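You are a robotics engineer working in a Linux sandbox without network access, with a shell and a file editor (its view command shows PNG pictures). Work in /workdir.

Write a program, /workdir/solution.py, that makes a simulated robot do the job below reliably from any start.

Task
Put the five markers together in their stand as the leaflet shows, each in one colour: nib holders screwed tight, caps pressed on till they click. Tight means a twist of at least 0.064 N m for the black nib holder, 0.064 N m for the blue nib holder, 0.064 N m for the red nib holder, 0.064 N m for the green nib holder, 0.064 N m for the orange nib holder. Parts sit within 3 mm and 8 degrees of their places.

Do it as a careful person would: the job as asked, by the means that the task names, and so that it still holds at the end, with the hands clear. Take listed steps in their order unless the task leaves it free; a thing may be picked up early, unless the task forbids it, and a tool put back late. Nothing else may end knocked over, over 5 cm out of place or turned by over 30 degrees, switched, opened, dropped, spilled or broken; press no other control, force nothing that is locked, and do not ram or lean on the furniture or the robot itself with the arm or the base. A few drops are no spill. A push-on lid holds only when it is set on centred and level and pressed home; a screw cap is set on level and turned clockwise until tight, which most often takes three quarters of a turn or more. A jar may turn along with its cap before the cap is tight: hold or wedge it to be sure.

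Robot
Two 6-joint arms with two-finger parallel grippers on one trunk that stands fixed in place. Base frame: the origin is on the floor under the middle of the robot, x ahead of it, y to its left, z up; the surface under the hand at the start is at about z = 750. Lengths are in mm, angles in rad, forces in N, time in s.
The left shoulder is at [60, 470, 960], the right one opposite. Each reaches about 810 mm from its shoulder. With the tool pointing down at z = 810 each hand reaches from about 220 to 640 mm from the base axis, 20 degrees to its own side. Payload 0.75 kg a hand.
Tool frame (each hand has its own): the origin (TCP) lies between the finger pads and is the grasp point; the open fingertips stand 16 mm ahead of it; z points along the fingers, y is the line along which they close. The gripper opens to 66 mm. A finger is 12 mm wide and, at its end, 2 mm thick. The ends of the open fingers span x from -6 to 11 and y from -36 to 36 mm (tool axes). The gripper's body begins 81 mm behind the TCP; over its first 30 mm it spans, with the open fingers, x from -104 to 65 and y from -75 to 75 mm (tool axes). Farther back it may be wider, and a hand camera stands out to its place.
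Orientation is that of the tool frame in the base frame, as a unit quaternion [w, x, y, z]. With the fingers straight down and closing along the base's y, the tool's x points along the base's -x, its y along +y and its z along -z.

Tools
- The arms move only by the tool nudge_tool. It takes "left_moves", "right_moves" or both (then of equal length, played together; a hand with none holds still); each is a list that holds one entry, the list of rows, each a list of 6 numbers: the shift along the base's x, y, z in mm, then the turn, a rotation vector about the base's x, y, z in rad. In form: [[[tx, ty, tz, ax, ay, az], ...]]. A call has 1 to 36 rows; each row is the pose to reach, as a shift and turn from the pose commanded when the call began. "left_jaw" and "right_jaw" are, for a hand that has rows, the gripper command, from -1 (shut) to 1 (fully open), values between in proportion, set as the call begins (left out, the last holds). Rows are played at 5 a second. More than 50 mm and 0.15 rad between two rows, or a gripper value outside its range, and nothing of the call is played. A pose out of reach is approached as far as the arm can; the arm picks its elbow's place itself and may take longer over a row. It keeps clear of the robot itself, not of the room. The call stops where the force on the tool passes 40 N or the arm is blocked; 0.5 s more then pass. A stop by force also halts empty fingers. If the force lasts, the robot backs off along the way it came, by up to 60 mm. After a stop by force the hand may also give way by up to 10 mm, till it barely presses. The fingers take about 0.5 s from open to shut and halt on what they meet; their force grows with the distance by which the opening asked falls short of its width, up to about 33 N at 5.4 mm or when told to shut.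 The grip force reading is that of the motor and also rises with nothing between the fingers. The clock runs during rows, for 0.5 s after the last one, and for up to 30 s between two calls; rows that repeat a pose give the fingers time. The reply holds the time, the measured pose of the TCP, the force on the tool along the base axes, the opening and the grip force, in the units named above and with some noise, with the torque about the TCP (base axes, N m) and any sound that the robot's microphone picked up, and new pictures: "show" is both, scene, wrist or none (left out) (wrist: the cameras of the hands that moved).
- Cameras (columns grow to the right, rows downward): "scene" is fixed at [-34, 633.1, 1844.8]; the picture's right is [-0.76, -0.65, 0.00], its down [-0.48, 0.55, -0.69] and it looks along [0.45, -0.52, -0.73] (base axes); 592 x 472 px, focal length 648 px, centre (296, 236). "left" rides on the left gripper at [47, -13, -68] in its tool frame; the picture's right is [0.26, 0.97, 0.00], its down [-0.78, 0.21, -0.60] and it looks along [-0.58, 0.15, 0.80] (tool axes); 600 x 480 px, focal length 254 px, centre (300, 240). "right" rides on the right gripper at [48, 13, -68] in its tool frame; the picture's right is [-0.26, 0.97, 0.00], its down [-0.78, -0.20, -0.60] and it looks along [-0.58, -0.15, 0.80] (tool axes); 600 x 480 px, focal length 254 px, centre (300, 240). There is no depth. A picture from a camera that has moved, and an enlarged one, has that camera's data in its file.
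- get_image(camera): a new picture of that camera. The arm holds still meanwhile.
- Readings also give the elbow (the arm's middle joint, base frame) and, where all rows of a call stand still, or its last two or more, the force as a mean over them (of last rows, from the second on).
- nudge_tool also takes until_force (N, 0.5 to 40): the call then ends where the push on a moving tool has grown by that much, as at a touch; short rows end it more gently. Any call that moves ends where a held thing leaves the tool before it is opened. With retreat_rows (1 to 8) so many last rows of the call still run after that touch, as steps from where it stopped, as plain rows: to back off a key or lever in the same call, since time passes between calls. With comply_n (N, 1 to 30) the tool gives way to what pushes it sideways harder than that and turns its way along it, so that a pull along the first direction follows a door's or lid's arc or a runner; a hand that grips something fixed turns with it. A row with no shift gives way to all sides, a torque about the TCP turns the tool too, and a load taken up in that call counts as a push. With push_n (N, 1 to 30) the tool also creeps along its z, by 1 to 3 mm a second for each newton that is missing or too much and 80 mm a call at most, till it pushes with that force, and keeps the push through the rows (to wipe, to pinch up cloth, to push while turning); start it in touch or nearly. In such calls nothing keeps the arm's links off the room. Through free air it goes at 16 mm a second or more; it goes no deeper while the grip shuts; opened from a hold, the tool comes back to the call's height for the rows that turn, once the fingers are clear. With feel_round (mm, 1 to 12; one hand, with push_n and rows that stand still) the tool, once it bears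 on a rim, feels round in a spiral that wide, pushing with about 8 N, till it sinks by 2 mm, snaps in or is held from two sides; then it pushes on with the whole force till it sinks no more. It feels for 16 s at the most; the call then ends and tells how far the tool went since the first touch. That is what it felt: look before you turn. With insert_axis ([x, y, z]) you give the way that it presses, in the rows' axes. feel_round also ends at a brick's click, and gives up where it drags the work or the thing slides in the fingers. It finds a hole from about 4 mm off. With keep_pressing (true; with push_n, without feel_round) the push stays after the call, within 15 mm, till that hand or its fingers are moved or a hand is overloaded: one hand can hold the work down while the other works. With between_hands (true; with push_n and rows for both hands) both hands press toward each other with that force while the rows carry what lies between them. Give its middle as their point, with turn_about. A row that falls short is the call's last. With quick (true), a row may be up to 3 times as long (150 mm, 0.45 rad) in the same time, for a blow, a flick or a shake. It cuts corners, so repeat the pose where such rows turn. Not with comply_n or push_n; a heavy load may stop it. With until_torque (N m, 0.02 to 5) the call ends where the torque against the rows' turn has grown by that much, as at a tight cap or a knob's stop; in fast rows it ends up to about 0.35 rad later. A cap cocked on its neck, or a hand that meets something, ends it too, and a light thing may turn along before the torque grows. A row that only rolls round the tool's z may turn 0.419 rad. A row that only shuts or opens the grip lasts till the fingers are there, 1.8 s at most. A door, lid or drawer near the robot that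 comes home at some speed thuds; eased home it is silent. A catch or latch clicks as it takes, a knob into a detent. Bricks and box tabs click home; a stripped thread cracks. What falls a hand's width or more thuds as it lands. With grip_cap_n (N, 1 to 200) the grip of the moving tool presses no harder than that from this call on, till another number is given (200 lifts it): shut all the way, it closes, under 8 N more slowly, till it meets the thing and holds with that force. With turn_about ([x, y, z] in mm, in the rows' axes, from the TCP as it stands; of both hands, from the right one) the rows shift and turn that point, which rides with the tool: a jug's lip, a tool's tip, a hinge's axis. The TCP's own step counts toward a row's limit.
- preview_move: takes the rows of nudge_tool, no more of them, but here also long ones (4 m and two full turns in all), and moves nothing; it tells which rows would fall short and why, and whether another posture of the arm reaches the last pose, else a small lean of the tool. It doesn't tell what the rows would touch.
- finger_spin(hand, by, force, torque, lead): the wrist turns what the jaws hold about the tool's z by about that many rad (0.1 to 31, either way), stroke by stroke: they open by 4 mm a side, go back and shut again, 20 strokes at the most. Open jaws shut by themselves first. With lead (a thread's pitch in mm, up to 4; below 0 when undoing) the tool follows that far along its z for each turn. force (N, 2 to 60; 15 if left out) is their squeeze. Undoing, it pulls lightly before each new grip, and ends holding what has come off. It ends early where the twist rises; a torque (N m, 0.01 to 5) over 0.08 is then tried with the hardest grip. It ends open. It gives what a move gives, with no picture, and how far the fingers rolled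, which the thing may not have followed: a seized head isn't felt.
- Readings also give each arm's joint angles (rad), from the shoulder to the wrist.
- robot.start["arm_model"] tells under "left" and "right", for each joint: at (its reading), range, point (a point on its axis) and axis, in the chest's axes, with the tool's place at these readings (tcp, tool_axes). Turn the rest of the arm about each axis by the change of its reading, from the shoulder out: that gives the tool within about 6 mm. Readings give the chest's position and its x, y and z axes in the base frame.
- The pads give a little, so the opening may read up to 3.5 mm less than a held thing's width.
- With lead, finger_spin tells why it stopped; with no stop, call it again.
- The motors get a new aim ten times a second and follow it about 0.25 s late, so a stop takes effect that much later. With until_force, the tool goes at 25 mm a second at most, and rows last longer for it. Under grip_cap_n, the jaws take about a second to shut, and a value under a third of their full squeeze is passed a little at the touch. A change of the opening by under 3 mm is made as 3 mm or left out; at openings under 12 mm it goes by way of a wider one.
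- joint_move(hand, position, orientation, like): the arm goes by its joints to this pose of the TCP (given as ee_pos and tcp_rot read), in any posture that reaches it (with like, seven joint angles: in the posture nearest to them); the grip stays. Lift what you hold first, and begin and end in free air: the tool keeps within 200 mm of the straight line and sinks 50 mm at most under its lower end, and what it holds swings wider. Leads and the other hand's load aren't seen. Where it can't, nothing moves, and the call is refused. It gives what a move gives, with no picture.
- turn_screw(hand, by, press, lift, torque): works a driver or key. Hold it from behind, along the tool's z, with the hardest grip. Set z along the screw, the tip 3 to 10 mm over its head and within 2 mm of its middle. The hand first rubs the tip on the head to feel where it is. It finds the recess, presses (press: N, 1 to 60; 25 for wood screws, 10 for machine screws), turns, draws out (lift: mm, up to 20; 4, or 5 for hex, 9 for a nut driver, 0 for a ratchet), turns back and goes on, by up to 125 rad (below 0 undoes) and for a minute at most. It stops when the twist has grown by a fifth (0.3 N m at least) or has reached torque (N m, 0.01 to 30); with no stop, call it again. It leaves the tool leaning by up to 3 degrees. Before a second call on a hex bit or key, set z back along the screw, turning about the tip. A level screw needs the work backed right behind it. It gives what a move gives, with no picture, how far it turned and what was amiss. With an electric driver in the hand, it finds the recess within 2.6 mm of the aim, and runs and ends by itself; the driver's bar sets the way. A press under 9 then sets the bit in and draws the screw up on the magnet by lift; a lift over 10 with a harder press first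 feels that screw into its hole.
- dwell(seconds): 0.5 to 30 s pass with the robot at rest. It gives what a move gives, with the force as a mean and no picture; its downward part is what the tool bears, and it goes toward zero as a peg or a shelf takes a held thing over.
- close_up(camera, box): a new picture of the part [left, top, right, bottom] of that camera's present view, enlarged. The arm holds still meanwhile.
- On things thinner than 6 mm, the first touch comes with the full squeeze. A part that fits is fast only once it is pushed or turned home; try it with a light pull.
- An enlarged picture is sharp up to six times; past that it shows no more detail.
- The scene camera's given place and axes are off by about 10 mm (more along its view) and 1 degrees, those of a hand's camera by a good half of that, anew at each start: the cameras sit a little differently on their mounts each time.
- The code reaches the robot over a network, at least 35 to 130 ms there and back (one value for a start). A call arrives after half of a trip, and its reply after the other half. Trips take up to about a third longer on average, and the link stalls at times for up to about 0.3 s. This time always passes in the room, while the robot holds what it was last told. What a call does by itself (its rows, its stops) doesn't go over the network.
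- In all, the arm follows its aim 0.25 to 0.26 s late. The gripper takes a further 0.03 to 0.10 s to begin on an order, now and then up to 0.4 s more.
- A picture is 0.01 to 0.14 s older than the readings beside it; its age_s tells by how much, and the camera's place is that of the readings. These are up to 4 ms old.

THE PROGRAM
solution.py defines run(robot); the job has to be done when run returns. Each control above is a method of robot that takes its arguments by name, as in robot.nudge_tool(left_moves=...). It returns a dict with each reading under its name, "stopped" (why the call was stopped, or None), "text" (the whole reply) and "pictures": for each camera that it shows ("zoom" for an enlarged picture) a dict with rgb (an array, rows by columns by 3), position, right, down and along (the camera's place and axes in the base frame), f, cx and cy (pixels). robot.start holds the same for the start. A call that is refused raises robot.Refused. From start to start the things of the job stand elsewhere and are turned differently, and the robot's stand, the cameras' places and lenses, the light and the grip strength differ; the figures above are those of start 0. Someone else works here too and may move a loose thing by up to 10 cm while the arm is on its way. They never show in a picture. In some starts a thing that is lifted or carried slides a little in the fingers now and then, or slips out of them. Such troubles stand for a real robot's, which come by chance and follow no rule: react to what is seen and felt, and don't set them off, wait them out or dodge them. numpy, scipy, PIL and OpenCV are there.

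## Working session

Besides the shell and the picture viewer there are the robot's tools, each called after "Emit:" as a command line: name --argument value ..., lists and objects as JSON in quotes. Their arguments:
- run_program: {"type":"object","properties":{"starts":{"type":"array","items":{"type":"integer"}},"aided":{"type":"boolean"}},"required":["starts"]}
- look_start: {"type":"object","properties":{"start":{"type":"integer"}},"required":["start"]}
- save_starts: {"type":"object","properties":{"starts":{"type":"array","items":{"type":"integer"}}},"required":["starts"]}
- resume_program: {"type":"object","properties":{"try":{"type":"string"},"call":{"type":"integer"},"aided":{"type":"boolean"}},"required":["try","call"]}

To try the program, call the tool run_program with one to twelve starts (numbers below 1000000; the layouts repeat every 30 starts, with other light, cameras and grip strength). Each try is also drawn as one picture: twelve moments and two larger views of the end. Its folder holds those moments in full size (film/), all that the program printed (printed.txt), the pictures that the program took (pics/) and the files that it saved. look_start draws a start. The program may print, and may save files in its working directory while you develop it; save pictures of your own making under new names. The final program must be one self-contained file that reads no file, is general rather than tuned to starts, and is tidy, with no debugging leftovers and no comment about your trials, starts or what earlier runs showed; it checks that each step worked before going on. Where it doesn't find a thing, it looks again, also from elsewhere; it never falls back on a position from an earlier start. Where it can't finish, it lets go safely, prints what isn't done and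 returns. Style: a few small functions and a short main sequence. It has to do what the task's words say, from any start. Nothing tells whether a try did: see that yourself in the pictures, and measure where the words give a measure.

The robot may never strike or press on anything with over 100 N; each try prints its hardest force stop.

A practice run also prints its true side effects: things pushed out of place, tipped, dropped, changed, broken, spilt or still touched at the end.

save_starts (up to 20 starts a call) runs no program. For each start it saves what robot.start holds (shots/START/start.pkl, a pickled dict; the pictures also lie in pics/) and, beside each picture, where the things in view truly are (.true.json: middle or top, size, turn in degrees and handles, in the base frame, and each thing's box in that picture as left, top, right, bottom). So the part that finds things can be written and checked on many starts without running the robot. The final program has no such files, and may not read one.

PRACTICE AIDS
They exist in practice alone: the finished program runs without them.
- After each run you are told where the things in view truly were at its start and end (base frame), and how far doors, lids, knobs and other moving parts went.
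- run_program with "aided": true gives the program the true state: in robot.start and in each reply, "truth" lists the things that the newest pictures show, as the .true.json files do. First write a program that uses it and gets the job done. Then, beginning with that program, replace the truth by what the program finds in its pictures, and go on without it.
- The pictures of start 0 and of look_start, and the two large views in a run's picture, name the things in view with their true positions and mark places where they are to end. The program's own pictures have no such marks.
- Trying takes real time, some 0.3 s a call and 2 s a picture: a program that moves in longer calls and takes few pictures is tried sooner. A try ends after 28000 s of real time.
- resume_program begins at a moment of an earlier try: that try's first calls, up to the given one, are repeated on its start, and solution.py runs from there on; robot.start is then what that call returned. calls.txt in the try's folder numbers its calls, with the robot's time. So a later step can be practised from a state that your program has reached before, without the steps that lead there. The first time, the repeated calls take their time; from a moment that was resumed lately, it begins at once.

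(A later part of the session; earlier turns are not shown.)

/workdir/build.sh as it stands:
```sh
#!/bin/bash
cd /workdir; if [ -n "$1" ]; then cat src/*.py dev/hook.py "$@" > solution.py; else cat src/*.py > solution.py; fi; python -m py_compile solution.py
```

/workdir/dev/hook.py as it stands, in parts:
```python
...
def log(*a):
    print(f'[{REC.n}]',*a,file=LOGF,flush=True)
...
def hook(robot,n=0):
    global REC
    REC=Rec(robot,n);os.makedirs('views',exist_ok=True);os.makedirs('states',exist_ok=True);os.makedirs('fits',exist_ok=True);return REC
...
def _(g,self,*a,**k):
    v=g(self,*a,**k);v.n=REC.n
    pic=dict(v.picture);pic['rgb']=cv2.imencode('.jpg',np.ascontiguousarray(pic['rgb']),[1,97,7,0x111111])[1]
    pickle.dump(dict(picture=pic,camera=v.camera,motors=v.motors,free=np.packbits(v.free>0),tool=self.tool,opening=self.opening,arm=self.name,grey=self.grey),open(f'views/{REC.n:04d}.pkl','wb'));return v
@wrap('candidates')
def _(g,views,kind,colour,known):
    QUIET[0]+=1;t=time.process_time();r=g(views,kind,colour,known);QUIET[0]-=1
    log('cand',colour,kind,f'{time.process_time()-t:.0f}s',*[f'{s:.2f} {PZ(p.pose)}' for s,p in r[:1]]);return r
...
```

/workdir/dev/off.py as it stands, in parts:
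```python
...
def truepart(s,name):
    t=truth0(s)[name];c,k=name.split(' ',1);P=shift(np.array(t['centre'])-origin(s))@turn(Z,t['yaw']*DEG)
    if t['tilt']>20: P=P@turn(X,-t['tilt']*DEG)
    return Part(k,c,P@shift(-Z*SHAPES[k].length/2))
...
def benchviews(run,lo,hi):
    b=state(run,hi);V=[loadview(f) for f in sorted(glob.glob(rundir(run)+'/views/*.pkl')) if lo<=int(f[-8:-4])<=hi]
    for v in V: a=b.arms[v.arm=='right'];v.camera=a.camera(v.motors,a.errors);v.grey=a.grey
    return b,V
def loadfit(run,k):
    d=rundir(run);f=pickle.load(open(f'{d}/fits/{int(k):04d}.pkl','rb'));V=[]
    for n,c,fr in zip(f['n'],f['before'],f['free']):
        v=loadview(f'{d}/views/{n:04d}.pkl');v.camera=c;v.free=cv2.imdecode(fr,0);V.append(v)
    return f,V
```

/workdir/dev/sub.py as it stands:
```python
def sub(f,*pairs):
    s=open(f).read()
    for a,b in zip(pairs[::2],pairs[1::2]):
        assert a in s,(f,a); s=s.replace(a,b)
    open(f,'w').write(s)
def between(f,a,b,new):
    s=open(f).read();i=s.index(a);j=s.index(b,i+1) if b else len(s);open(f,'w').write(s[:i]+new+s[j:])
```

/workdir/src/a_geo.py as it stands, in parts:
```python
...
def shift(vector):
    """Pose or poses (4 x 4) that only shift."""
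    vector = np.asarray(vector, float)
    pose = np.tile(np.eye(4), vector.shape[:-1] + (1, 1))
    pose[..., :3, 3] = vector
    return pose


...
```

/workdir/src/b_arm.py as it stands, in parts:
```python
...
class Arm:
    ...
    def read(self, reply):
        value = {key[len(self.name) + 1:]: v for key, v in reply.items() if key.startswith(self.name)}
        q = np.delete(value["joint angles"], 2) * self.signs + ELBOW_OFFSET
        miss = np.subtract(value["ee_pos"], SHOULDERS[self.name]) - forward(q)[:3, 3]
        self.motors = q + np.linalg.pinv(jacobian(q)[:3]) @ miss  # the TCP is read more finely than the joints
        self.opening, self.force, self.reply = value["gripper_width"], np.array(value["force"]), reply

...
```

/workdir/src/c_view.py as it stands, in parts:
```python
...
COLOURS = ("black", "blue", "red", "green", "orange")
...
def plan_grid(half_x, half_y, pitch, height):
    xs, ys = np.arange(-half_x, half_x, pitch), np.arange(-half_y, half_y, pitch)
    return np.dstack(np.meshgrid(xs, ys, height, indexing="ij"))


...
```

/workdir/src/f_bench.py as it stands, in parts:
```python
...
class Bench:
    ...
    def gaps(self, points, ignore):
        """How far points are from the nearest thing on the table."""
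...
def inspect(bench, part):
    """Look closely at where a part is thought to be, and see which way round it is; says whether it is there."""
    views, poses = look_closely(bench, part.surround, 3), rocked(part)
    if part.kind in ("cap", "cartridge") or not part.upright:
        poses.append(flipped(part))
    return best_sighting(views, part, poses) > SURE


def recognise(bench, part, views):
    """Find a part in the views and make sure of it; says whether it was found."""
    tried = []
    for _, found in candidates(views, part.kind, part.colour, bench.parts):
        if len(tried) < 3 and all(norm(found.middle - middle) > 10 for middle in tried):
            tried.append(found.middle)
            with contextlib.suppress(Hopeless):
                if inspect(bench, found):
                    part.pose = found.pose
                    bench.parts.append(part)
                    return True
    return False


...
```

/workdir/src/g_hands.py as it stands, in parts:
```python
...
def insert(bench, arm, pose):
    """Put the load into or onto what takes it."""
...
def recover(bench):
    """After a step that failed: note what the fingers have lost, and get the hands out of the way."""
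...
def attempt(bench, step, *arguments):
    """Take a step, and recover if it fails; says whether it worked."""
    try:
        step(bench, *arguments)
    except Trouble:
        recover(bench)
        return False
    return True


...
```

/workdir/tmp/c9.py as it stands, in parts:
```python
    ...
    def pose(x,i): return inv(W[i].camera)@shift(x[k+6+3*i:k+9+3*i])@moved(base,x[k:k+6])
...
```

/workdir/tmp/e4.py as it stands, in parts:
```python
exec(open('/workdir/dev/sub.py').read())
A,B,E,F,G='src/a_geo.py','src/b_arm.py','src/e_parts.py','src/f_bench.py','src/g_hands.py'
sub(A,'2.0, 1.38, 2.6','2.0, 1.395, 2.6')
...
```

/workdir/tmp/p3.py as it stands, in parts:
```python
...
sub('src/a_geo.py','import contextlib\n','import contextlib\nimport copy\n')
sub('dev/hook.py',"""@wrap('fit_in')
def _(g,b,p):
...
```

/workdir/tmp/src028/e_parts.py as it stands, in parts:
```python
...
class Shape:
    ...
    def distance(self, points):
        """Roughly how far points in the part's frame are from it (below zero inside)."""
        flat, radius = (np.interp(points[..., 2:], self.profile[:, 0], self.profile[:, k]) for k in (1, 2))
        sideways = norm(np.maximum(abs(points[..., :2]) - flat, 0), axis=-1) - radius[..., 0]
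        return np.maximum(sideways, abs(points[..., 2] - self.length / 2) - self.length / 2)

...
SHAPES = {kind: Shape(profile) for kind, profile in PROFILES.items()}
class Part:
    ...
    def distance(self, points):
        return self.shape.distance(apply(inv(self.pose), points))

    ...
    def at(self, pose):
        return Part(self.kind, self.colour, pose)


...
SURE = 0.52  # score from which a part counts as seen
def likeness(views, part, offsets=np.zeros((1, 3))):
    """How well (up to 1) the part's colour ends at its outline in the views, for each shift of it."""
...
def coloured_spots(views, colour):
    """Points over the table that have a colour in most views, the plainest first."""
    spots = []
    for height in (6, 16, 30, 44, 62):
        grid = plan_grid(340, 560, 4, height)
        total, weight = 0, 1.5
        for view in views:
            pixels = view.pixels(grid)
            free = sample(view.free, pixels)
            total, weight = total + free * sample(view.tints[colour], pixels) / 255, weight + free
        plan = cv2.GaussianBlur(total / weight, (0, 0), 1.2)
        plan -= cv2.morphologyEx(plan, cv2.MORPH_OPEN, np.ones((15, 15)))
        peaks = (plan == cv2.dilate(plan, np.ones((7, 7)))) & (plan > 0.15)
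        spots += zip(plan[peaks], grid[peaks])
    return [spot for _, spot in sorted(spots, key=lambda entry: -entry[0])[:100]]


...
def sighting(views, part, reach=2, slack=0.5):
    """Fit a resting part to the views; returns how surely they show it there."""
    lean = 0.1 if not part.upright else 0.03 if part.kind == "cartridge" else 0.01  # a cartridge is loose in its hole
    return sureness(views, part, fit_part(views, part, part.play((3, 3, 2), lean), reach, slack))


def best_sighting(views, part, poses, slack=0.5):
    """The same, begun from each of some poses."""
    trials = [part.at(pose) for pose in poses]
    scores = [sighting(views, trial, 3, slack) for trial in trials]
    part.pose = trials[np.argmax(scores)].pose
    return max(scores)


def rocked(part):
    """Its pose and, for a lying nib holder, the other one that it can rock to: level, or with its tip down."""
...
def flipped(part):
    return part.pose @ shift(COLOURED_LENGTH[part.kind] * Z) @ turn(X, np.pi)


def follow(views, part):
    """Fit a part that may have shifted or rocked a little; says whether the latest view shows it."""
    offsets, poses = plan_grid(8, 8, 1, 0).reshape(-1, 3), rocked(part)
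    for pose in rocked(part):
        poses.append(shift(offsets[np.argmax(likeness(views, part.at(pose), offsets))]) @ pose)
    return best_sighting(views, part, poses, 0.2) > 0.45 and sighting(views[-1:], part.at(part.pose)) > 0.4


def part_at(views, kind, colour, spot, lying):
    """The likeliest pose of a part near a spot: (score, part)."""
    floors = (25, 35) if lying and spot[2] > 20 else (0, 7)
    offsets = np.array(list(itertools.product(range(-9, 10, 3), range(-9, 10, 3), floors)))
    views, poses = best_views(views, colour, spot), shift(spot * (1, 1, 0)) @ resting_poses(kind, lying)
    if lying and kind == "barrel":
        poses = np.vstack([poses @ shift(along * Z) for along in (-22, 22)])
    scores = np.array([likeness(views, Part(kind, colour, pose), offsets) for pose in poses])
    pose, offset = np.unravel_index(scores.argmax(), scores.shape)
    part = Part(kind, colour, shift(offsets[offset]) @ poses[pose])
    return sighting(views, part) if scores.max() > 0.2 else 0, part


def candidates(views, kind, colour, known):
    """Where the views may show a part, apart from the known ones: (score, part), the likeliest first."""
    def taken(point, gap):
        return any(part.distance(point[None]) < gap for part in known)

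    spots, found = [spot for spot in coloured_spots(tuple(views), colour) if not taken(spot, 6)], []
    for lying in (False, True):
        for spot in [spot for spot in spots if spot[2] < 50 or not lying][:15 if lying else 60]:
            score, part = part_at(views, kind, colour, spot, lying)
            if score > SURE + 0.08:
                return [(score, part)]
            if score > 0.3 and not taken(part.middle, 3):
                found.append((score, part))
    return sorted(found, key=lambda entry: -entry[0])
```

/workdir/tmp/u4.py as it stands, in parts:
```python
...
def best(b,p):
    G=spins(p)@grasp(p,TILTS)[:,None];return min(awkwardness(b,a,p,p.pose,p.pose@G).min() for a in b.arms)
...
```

View /workdir/tmp/m.png

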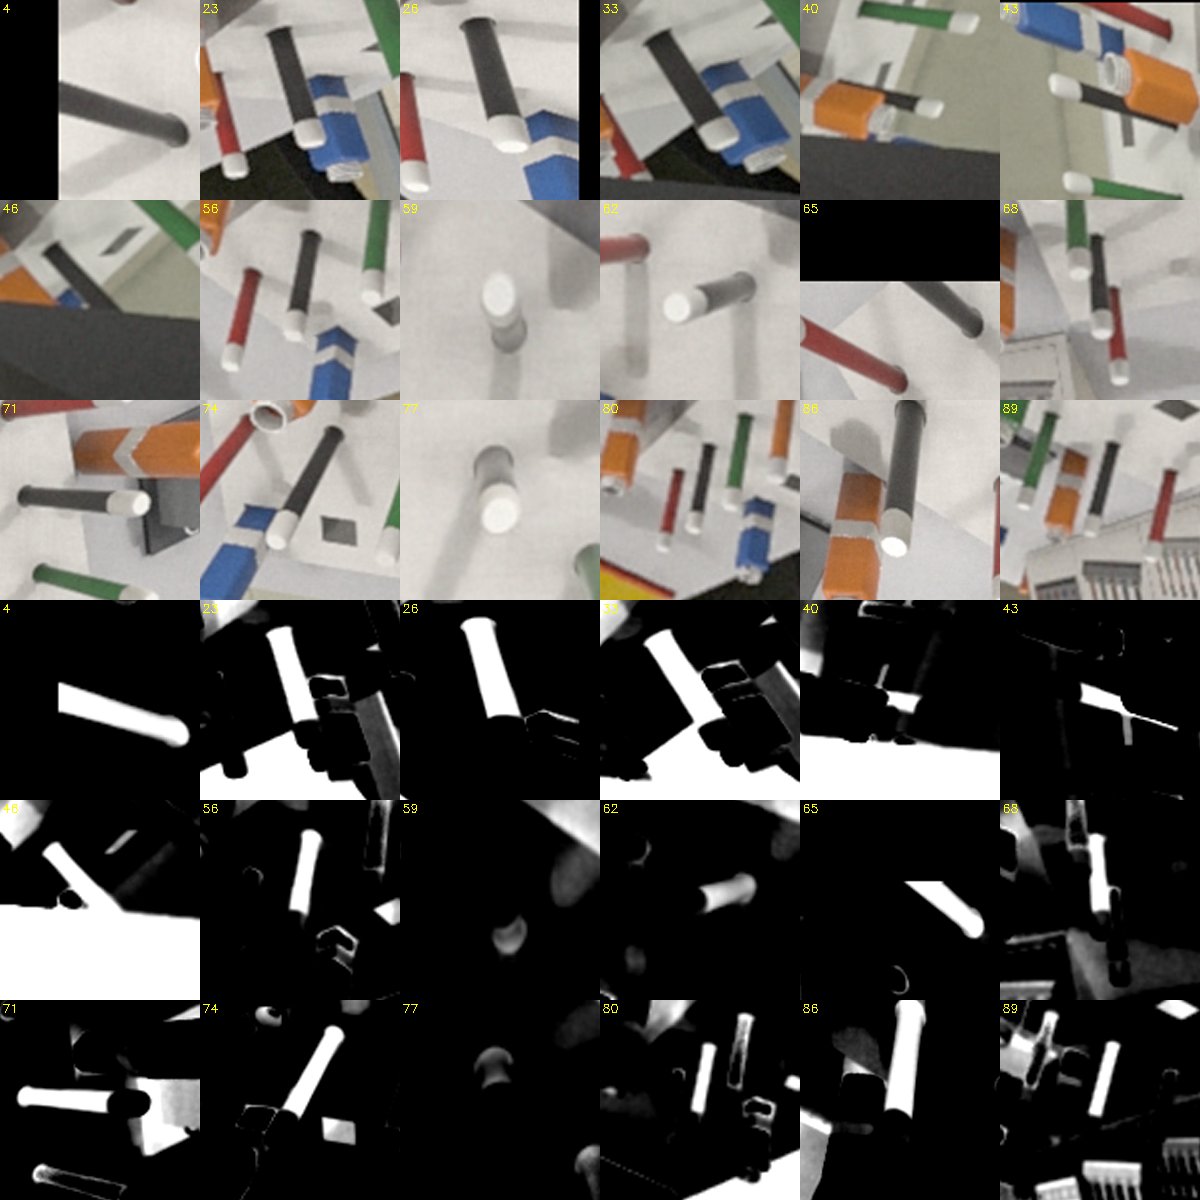

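```bash
cd /workdir && cat > tmp/k2.py <<'EOF'
exec(open('/workdir/dev/off.py').read())
for d in sorted(glob.glob('runs/02[678]_start*')):
    run=d[5:];n=min(int(os.path.basename(f)[:-4]) for f in glob.glob(d+'/states/*'))
    first=int([l for l in open(d+'/log.txt') if ' cand ' in l][0].split(']')[0][1:])
    b,V=benchviews(run,0,first);out=[]
    for c in COLOURS:
        S=coloured_spots(tuple(V),c);known=[];r=[]
        for p in b.all:
            if p.colour==c and p in b.parts:
                S2=[s for s in S if not any(q.distance(s[None])<6 for q in known)]
                r.append(([i for i,s in enumerate(S2) if p.distance(s[None])<5]+[999])[0]*(1 if p.upright else -1));known.append(p)
        out.append(r if c=='black' else max(map(abs,r)))
    print(run,out,flush=True)
EOF
python tmp/k2.py
```

```text
026_start14 [[33, 35, 1, 0], 5, 5, 6, 6]
026_start16 [[3, 32, 24, 0], 6, 6, 5, 7]
026_start17 [[21, 21, 2, 0], 5, 5, 5, 4]
026_start18 [[24, 24, 0, 0], 5, 5, 4, 5]
026_start19 [[15, 35, 2, 0], 6, 3, 6, 5]
026_start32 [[4, 29, 0, 0], 4, 5, 6, 3]
026_start37 [[6, 36, 2, 0], 5, 4, 6, 4]
026_start43 [[13, 34, 3, 0], 6, 6, 6, 6]
026_start45 [[4, -2, 0], 6, 5, 6, 5]
026_start8 [[6, 18, 10, 0], 6, 5, 5, 5]
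027_start104 [[7, 34, 0, 0], 5, 5, 6, 6]
027_start130 [[1, 28, 0, 0], 5, 3, 5, 4]
027_start156 [[7, 50, 2, 0], 5, 5, 6, 5]
027_start181 [[5, 24, 0, 0], 4, 5, 4, 5]
027_start222 [[0, 21, 8, 0], 6, 6, 6, 4]
027_start32 [[3, 46, 0, 0], 3, 6, 6, 6]
027_start37 [[10, 32, 2, 0], 5, 4, 6, 4]
027_start45 [[4, -2, 0], 5, 5, 6, 6]
027_start63 [[3, 19, -1, 0], 5, 5, 6, 5]
027_start71 [[42, 19, 2, 0], 5, 6, 6, 5]
028_start123 [[2, 26, -2, 0], 5, 5, 6, 5]
028_start150 [[6, 33, 0, 0], 5, 6, 6, 7]
028_start159 [[0, 30, 2, 0], 6, 4, 6, 6]
028_start193 [[17, 28, 3, 0], 6, 5, 6, 6]
028_start244 [[18, 21, 4, 0], 4, 5, 9, 5]
028_start287 [[9, 19, 3, 0], 5, 5, 5, 4]
028_start45 [[4, 74, -2, 0], 5, 5, 6, 6]
028_start62 [[3, 28, 0, 0], 3, 5, 6, 5]
028_start93 [[4, 26, -2, 0], 6, 5, 6, 5]
028_start95 [[17, 26, 3, 0], 7, 5, 6, 4]
```

```bash
cd /workdir && cat > tmp/e.py <<'EOF'
import sys; sys.path.insert(0,'dev')
from sub import *
sub('src/e_parts.py',
'''        peaks = (plan == cv2.dilate(plan, np.ones((7, 7)))) & (plan > 0.15)
''','''        peaks = (plan == cv2.dilate(plan, np.ones((7, 7)), borderValue=1)) & (plan > 0.15)
''',
'''key=lambda entry: -entry[0])[:100]]''','''key=lambda entry: -entry[0])[:150]]''')
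between('src/e_parts.py','def follow(','def part_at(','''def and_nearby(views, part, poses, reach):
    """The poses, and each of them shifted over the table to where the part's colour fits best."""
    offsets = plan_grid(reach, reach, 1, 0).reshape(-1, 3)
    return poses + [shift(offsets[np.argmax(likeness(views, part.at(pose), offsets))]) @ pose for pose in poses]


def follow(views, part):
    """Fit a part that may have shifted or rocked a little; says whether the latest view shows it."""
    return (best_sighting(views, part, and_nearby(views, part, rocked(part), 8), 0.2) > 0.45
            and sighting(views[-1:], part.at(part.pose)) > 0.4)


''')
between('src/e_parts.py','def candidates(',None,'''def candidates(bench, views, kind, colour):
    """Where the views may show a part, apart from the known ones: (score, part), the likeliest first."""
    def taken(point, gap):
        return any(part.distance(point[None]) < gap for part in bench.parts)

    spots, found = [spot for spot in coloured_spots(tuple(views), colour) if not taken(spot, 6)], []
    spots.sort(key=lambda spot: bench.gaps(spot[None], bench.parts)[0] < 18)  # shadows beside large things come last
    for lying in (False, True):
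        for spot in [spot for spot in spots if spot[2] < 50 or not lying][:25 if lying else 80]:
            score, part = part_at(views, kind, colour, spot, lying)
            if score > SURE + 0.08:
                return [(score, part)]
            if score > 0.3 and not taken(part.middle, 3):
                found.append((score, part))
    return sorted(found, key=lambda entry: -entry[0])


''')
sub('src/f_bench.py','candidates(views, part.kind, part.colour, bench.parts)','candidates(bench, views, part.kind, part.colour)',
'''    return best_sighting(views, part, poses) > SURE
''','''    return best_sighting(views, part, and_nearby(views, part, poses, 12)) > SURE
''')
sub('dev/hook.py','''def _(g,views,kind,colour,known):
    QUIET[0]+=1;t=time.process_time();r=g(views,kind,colour,known)''','''def _(g,b,views,kind,colour):
    QUIET[0]+=1;t=time.process_time();r=g(b,views,kind,colour)''')
EOF
python tmp/e.py; tail -c 300 src/e_parts.py | cat -A | tail -4; grep -n "candidates(" -r dev tmp/*.py | head
cat > tmp/k2.py <<'EOF'
exec(open('/workdir/dev/off.py').read())
for d in sorted(glob.glob('runs/02[678]_start*'))[int(sys.argv[1])::2]:
    run=d[5:];s=int(run.split('start')[1])
    first=int([l for l in open(d+'/log.txt') if ' cand ' in l][0].split(']')[0][1:])
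    b,V=benchviews(run,0,first);out=[];b.boxes=b.boxes[:1];known=list(b.parts);b.parts=[];t=time.process_time();bad=[]
    for p in sorted(b.all,key=lambda p:(list(SHAPES).index(p.kind),COLOURS.index(p.colour))):
        S=[s for s in coloured_spots(tuple(V),p.colour) if not any(q.distance(s[None])<6 for q in b.parts)]
        S.sort(key=lambda spot: b.gaps(spot[None], b.parts)[0] < 18)
        if p not in known: p.pose=truepart(s,str(p)).pose
        out.append(([i for i,s in enumerate(S) if p.distance(s[None])<5]+[999])[0]*(1 if p.upright else -1))
        r=candidates(b,V,p.kind,p.colour)
        if not r or r[0][0]<SURE or norm(r[0][1].middle-p.middle)>4: bad.append((str(p),r and (round(r[0][0],2),r[0][1].middle-p.middle)))
        b.parts.append(p)
    print(run,out[::5],max(out),round(time.process_time()-t),bad,flush=True)
EOF
(timeout 570 python tmp/k2.py 0 > tmp/o0 2>&1 & timeout 570 python tmp/k2.py 1 > tmp/o1 2>&1; wait); cat tmp/o0 tmp/o1
```

```text
                found.append((score, part))$
    return sorted(found, key=lambda entry: -entry[0])$
$
$
tmp/c7.py:7:            F=candidates(V,k,c,K)
tmp/e.py:21:between('src/e_parts.py','def candidates(',None,'''def candidates(bench, views, kind, colour):
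tmp/e.py:39:sub('src/f_bench.py','candidates(views, part.kind, part.colour, bench.parts)','candidates(bench, views, part.kind, part.colour)',
tmp/e1.py:44:        for score, found in candidates(views, part.kind, part.colour, bench.parts)[:1]:
tmp/ed.py:173:def candidates(views, kind, colour, known):
026_start14 [6, 6, 1, 0] 6 49 [('red cartridge', (np.float64(0.5), array([0.35, 0.33, 0.17]))), ('green cartridge', (np.float64(0.6), array([-1.32, -5.35,  0.9 ])))]
026_start17 [6, 6, 2, 0] 6 22 []
026_start19 [6, 6, 2, 0] 6 18 []
026_start37 [4, 7, 2, 0] 7 33 []
026_start45 [4, 12, -2, 0] 12 45 []
027_start104 [3, 6, 0, 0] 6 59 [('black barrel', (np.float64(0.52), array([-0.41, -0.31,  1.52]))), ('green barrel', (np.float64(0.51), array([ 0.42, -0.39, -0.02]))), ('black cartridge', (np.float64(0.45), array([ 0.04,  0.21, -0.08]))), ('red cartridge', (np.float64(0.51), array([0.29, 0.06, 0.12])))]
027_start156 [6, 10, 2, 0] 10 68 [('black barrel', (np.float64(0.5), array([-0.09,  0.08,  0.09]))), ('green barrel', (np.float64(0.52), array([ 0.15, -0.24,  0.07]))), ('green cartridge', (np.float64(0.48), array([0.43, 0.59, 0.3 ])))]
027_start222 [0, 5, 2, 0] 6 7 []
027_start37 [5, 6, 2, 0] 6 27 []
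027_start63 [3, 6, -1, 0] 6 8 []
028_start123 [2, 6, -2, 0] 6 48 [('blue cartridge', (np.float64(0.5), array([ 0.22, -0.41,  0.  ])))]
028_start159 [0, 6, 2, 0] 6 72 []
028_start244 [5, 6, 2, 0] 9 26 []
028_start45 [4, 13, -2, 0] 13 44 []
026_start16 [3, 7, 4, 0] 7 7 []
026_start18 [6, 6, 0, 0] 6 17 [('green nib holder', (np.float64(0.51), array([-0.07, -0.04,  0.1 ])))]
026_start32 [4, 6, 0, 0] 6 57 [('black nib holder', (np.float64(0.49), array([ 1.79,  0.63, -0.09]))), ('green nib holder', (np.float64(0.47), array([ 1.81, -0.54,  0.59]))), ('black cap', (np.float64(0.52), array([ 0.06,  0.44, -0.07])))]
026_start43 [5, 6, 3, 0] 6 54 [('black cartridge', (np.float64(0.47), array([ 1.21,  0.18, -0.2 ])))]
026_start8 [3, 5, 4, 0] 6 30 []
027_start130 [1, 6, 0, 0] 6 77 [('green barrel', (np.float64(0.51), array([ 0.67, -0.15,  1.53]))), ('red cartridge', (np.float64(0.58), array([-3.48, -2.34,  0.34]))), ('green cartridge', (np.float64(0.52), array([ 0.41, -0.12,  0.18]))), ('black nib holder', (np.float64(0.51), array([-0.04,  0.07,  0.15])))]
027_start181 [4, 7, 0, 0] 7 24 []
027_start32 [3, 8, 0, 0] 8 63 [('black nib holder', (np.float64(0.51), array([ 0.54, -0.11,  0.04]))), ('red nib holder', (np.float64(0.49), array([1.39, 0.97, 0.87]))), ('green nib holder', (np.float64(0.51), array([ 0.  , -0.03, -0.05]))), ('black cap', (np.float64(0.52), array([-0.23,  0.01,  0.06])))]
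027_start45 [4, 12, -2, 0] 12 46 [('orange cartridge', (np.float64(0.62), array([ 0.74,  5.83, -1.31])))]
027_start71 [9, 5, 2, 0] 9 49 [('red cartridge', (np.float64(0.47), array([ 0.55, -0.84, -1.39])))]
028_start150 [4, 6, 0, 0] 7 41 []
028_start193 [5, 5, 3, 0] 6 49 []
028_start287 [4, 6, 3, 0] 6 28 []
```

```bash
cd /workdir && cat > tmp/e.py <<'EOF'
import sys; sys.path.insert(0,'dev')
from sub import *
sub('src/g_hands.py','''    except Trouble:
        recover(bench)
''','''    except (Trouble, ValueError):  # the latter where a fit has nothing to go on
        recover(bench)
''')
EOF
python tmp/e.py
cat > tmp/k3.py <<'EOF'
exec(open('/workdir/dev/off.py').read())
# replay the saved close inspections with and without the shift search
n=0
for d in sorted(glob.glob('runs/02[678]_start*')):
    run=d[5:];done=set()
    for fn in sorted(glob.glob(d+'/fits/*.pkl')):
        f=pickle.load(open(fn,'rb'))
        if f['who']=='sighting' and len(f['n'])==3 and f['n'][0] not in done:
            done.add(f['n'][0]);f,V=loadfit(run,fn[-8:-4]);R=[]
            for new in (0,1):
                p=Part(f['kind'],f['colour'],f['p0']);poses=rocked(p)
                if p.kind in ("cap","cartridge") or not p.upright: poses.append(flipped(p))
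                R.append((best_sighting(V,p,and_nearby(V,p,poses,12) if new else poses),p))
            n+=1
            if abs(R[0][0]-R[1][0])>.04 or norm((R[0][1].pose-R[1][1].pose)[:3,3])>1.5: print(run,f['n'][0],p,round(R[0][0],2),round(R[1][0],2),R[0][1].pose[:3,3],R[1][1].pose[:3,3],R[1][1].pose[:3,2])
print(n)
EOF
python tmp/k3.py
```

```text
026_start45 130 black cartridge 0.26 0.28 [-32.28  35.55  36.7 ] [-30.68 123.85  34.38] [-0.02 -1.    0.03]
026_start45 139 black cartridge 0.29 0.31 [-30.74  -6.86  33.67] [-30.68  -1.09  33.61] [0. 1. 0.]
027_start45 131 black cartridge 0.32 0.34 [-30.32 116.11  34.18] [-30.33 122.27  34.3 ] [-0. -1.  0.]
027_start45 141 black cartridge 0.3 0.32 [-30.25 -10.48  33.98] [-30.12  78.41  33.83] [-0. -1.  0.]
028_start45 131 black cartridge 0.32 0.34 [-30.59 116.21  34.49] [-30.54 121.92  34.54] [-0. -1.  0.]
028_start45 141 black cartridge 0.32 0.33 [-28.07  32.64  31.53] [-28.11  22.11  31.63] [-0. -1.  0.]
028_start45 150 black cartridge 0.31 0.33 [-30.15  -5.18  34.91] [-30.12   2.49  34.8 ] [ 0.  1. -0.]
028_start45 205 black cartridge 0.21 0.65 [ 49.7  271.49   4.78] [ 46.17 260.49   3.9 ] [0. 0. 1.]
028_start45 214 black cartridge 0.18 0.29 [ 55.07 275.32  79.17] [ 48.72 265.34  -0.29] [-0.   -0.01  1.  ]
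028_start45 223 black cartridge 0.0 0.11 [ 66.19 295.7   -1.73] [ 55.08 298.37  76.84] [-0.02 -0.08 -1.  ]
75
```

```bash
cd /workdir && ./build.sh && wc -l solution.py && grep -c "dev only" solution.py; awk 'length>120' solution.py; cp solution.py tmp/final_029.py
```

```text
1563 solution.py
0
```

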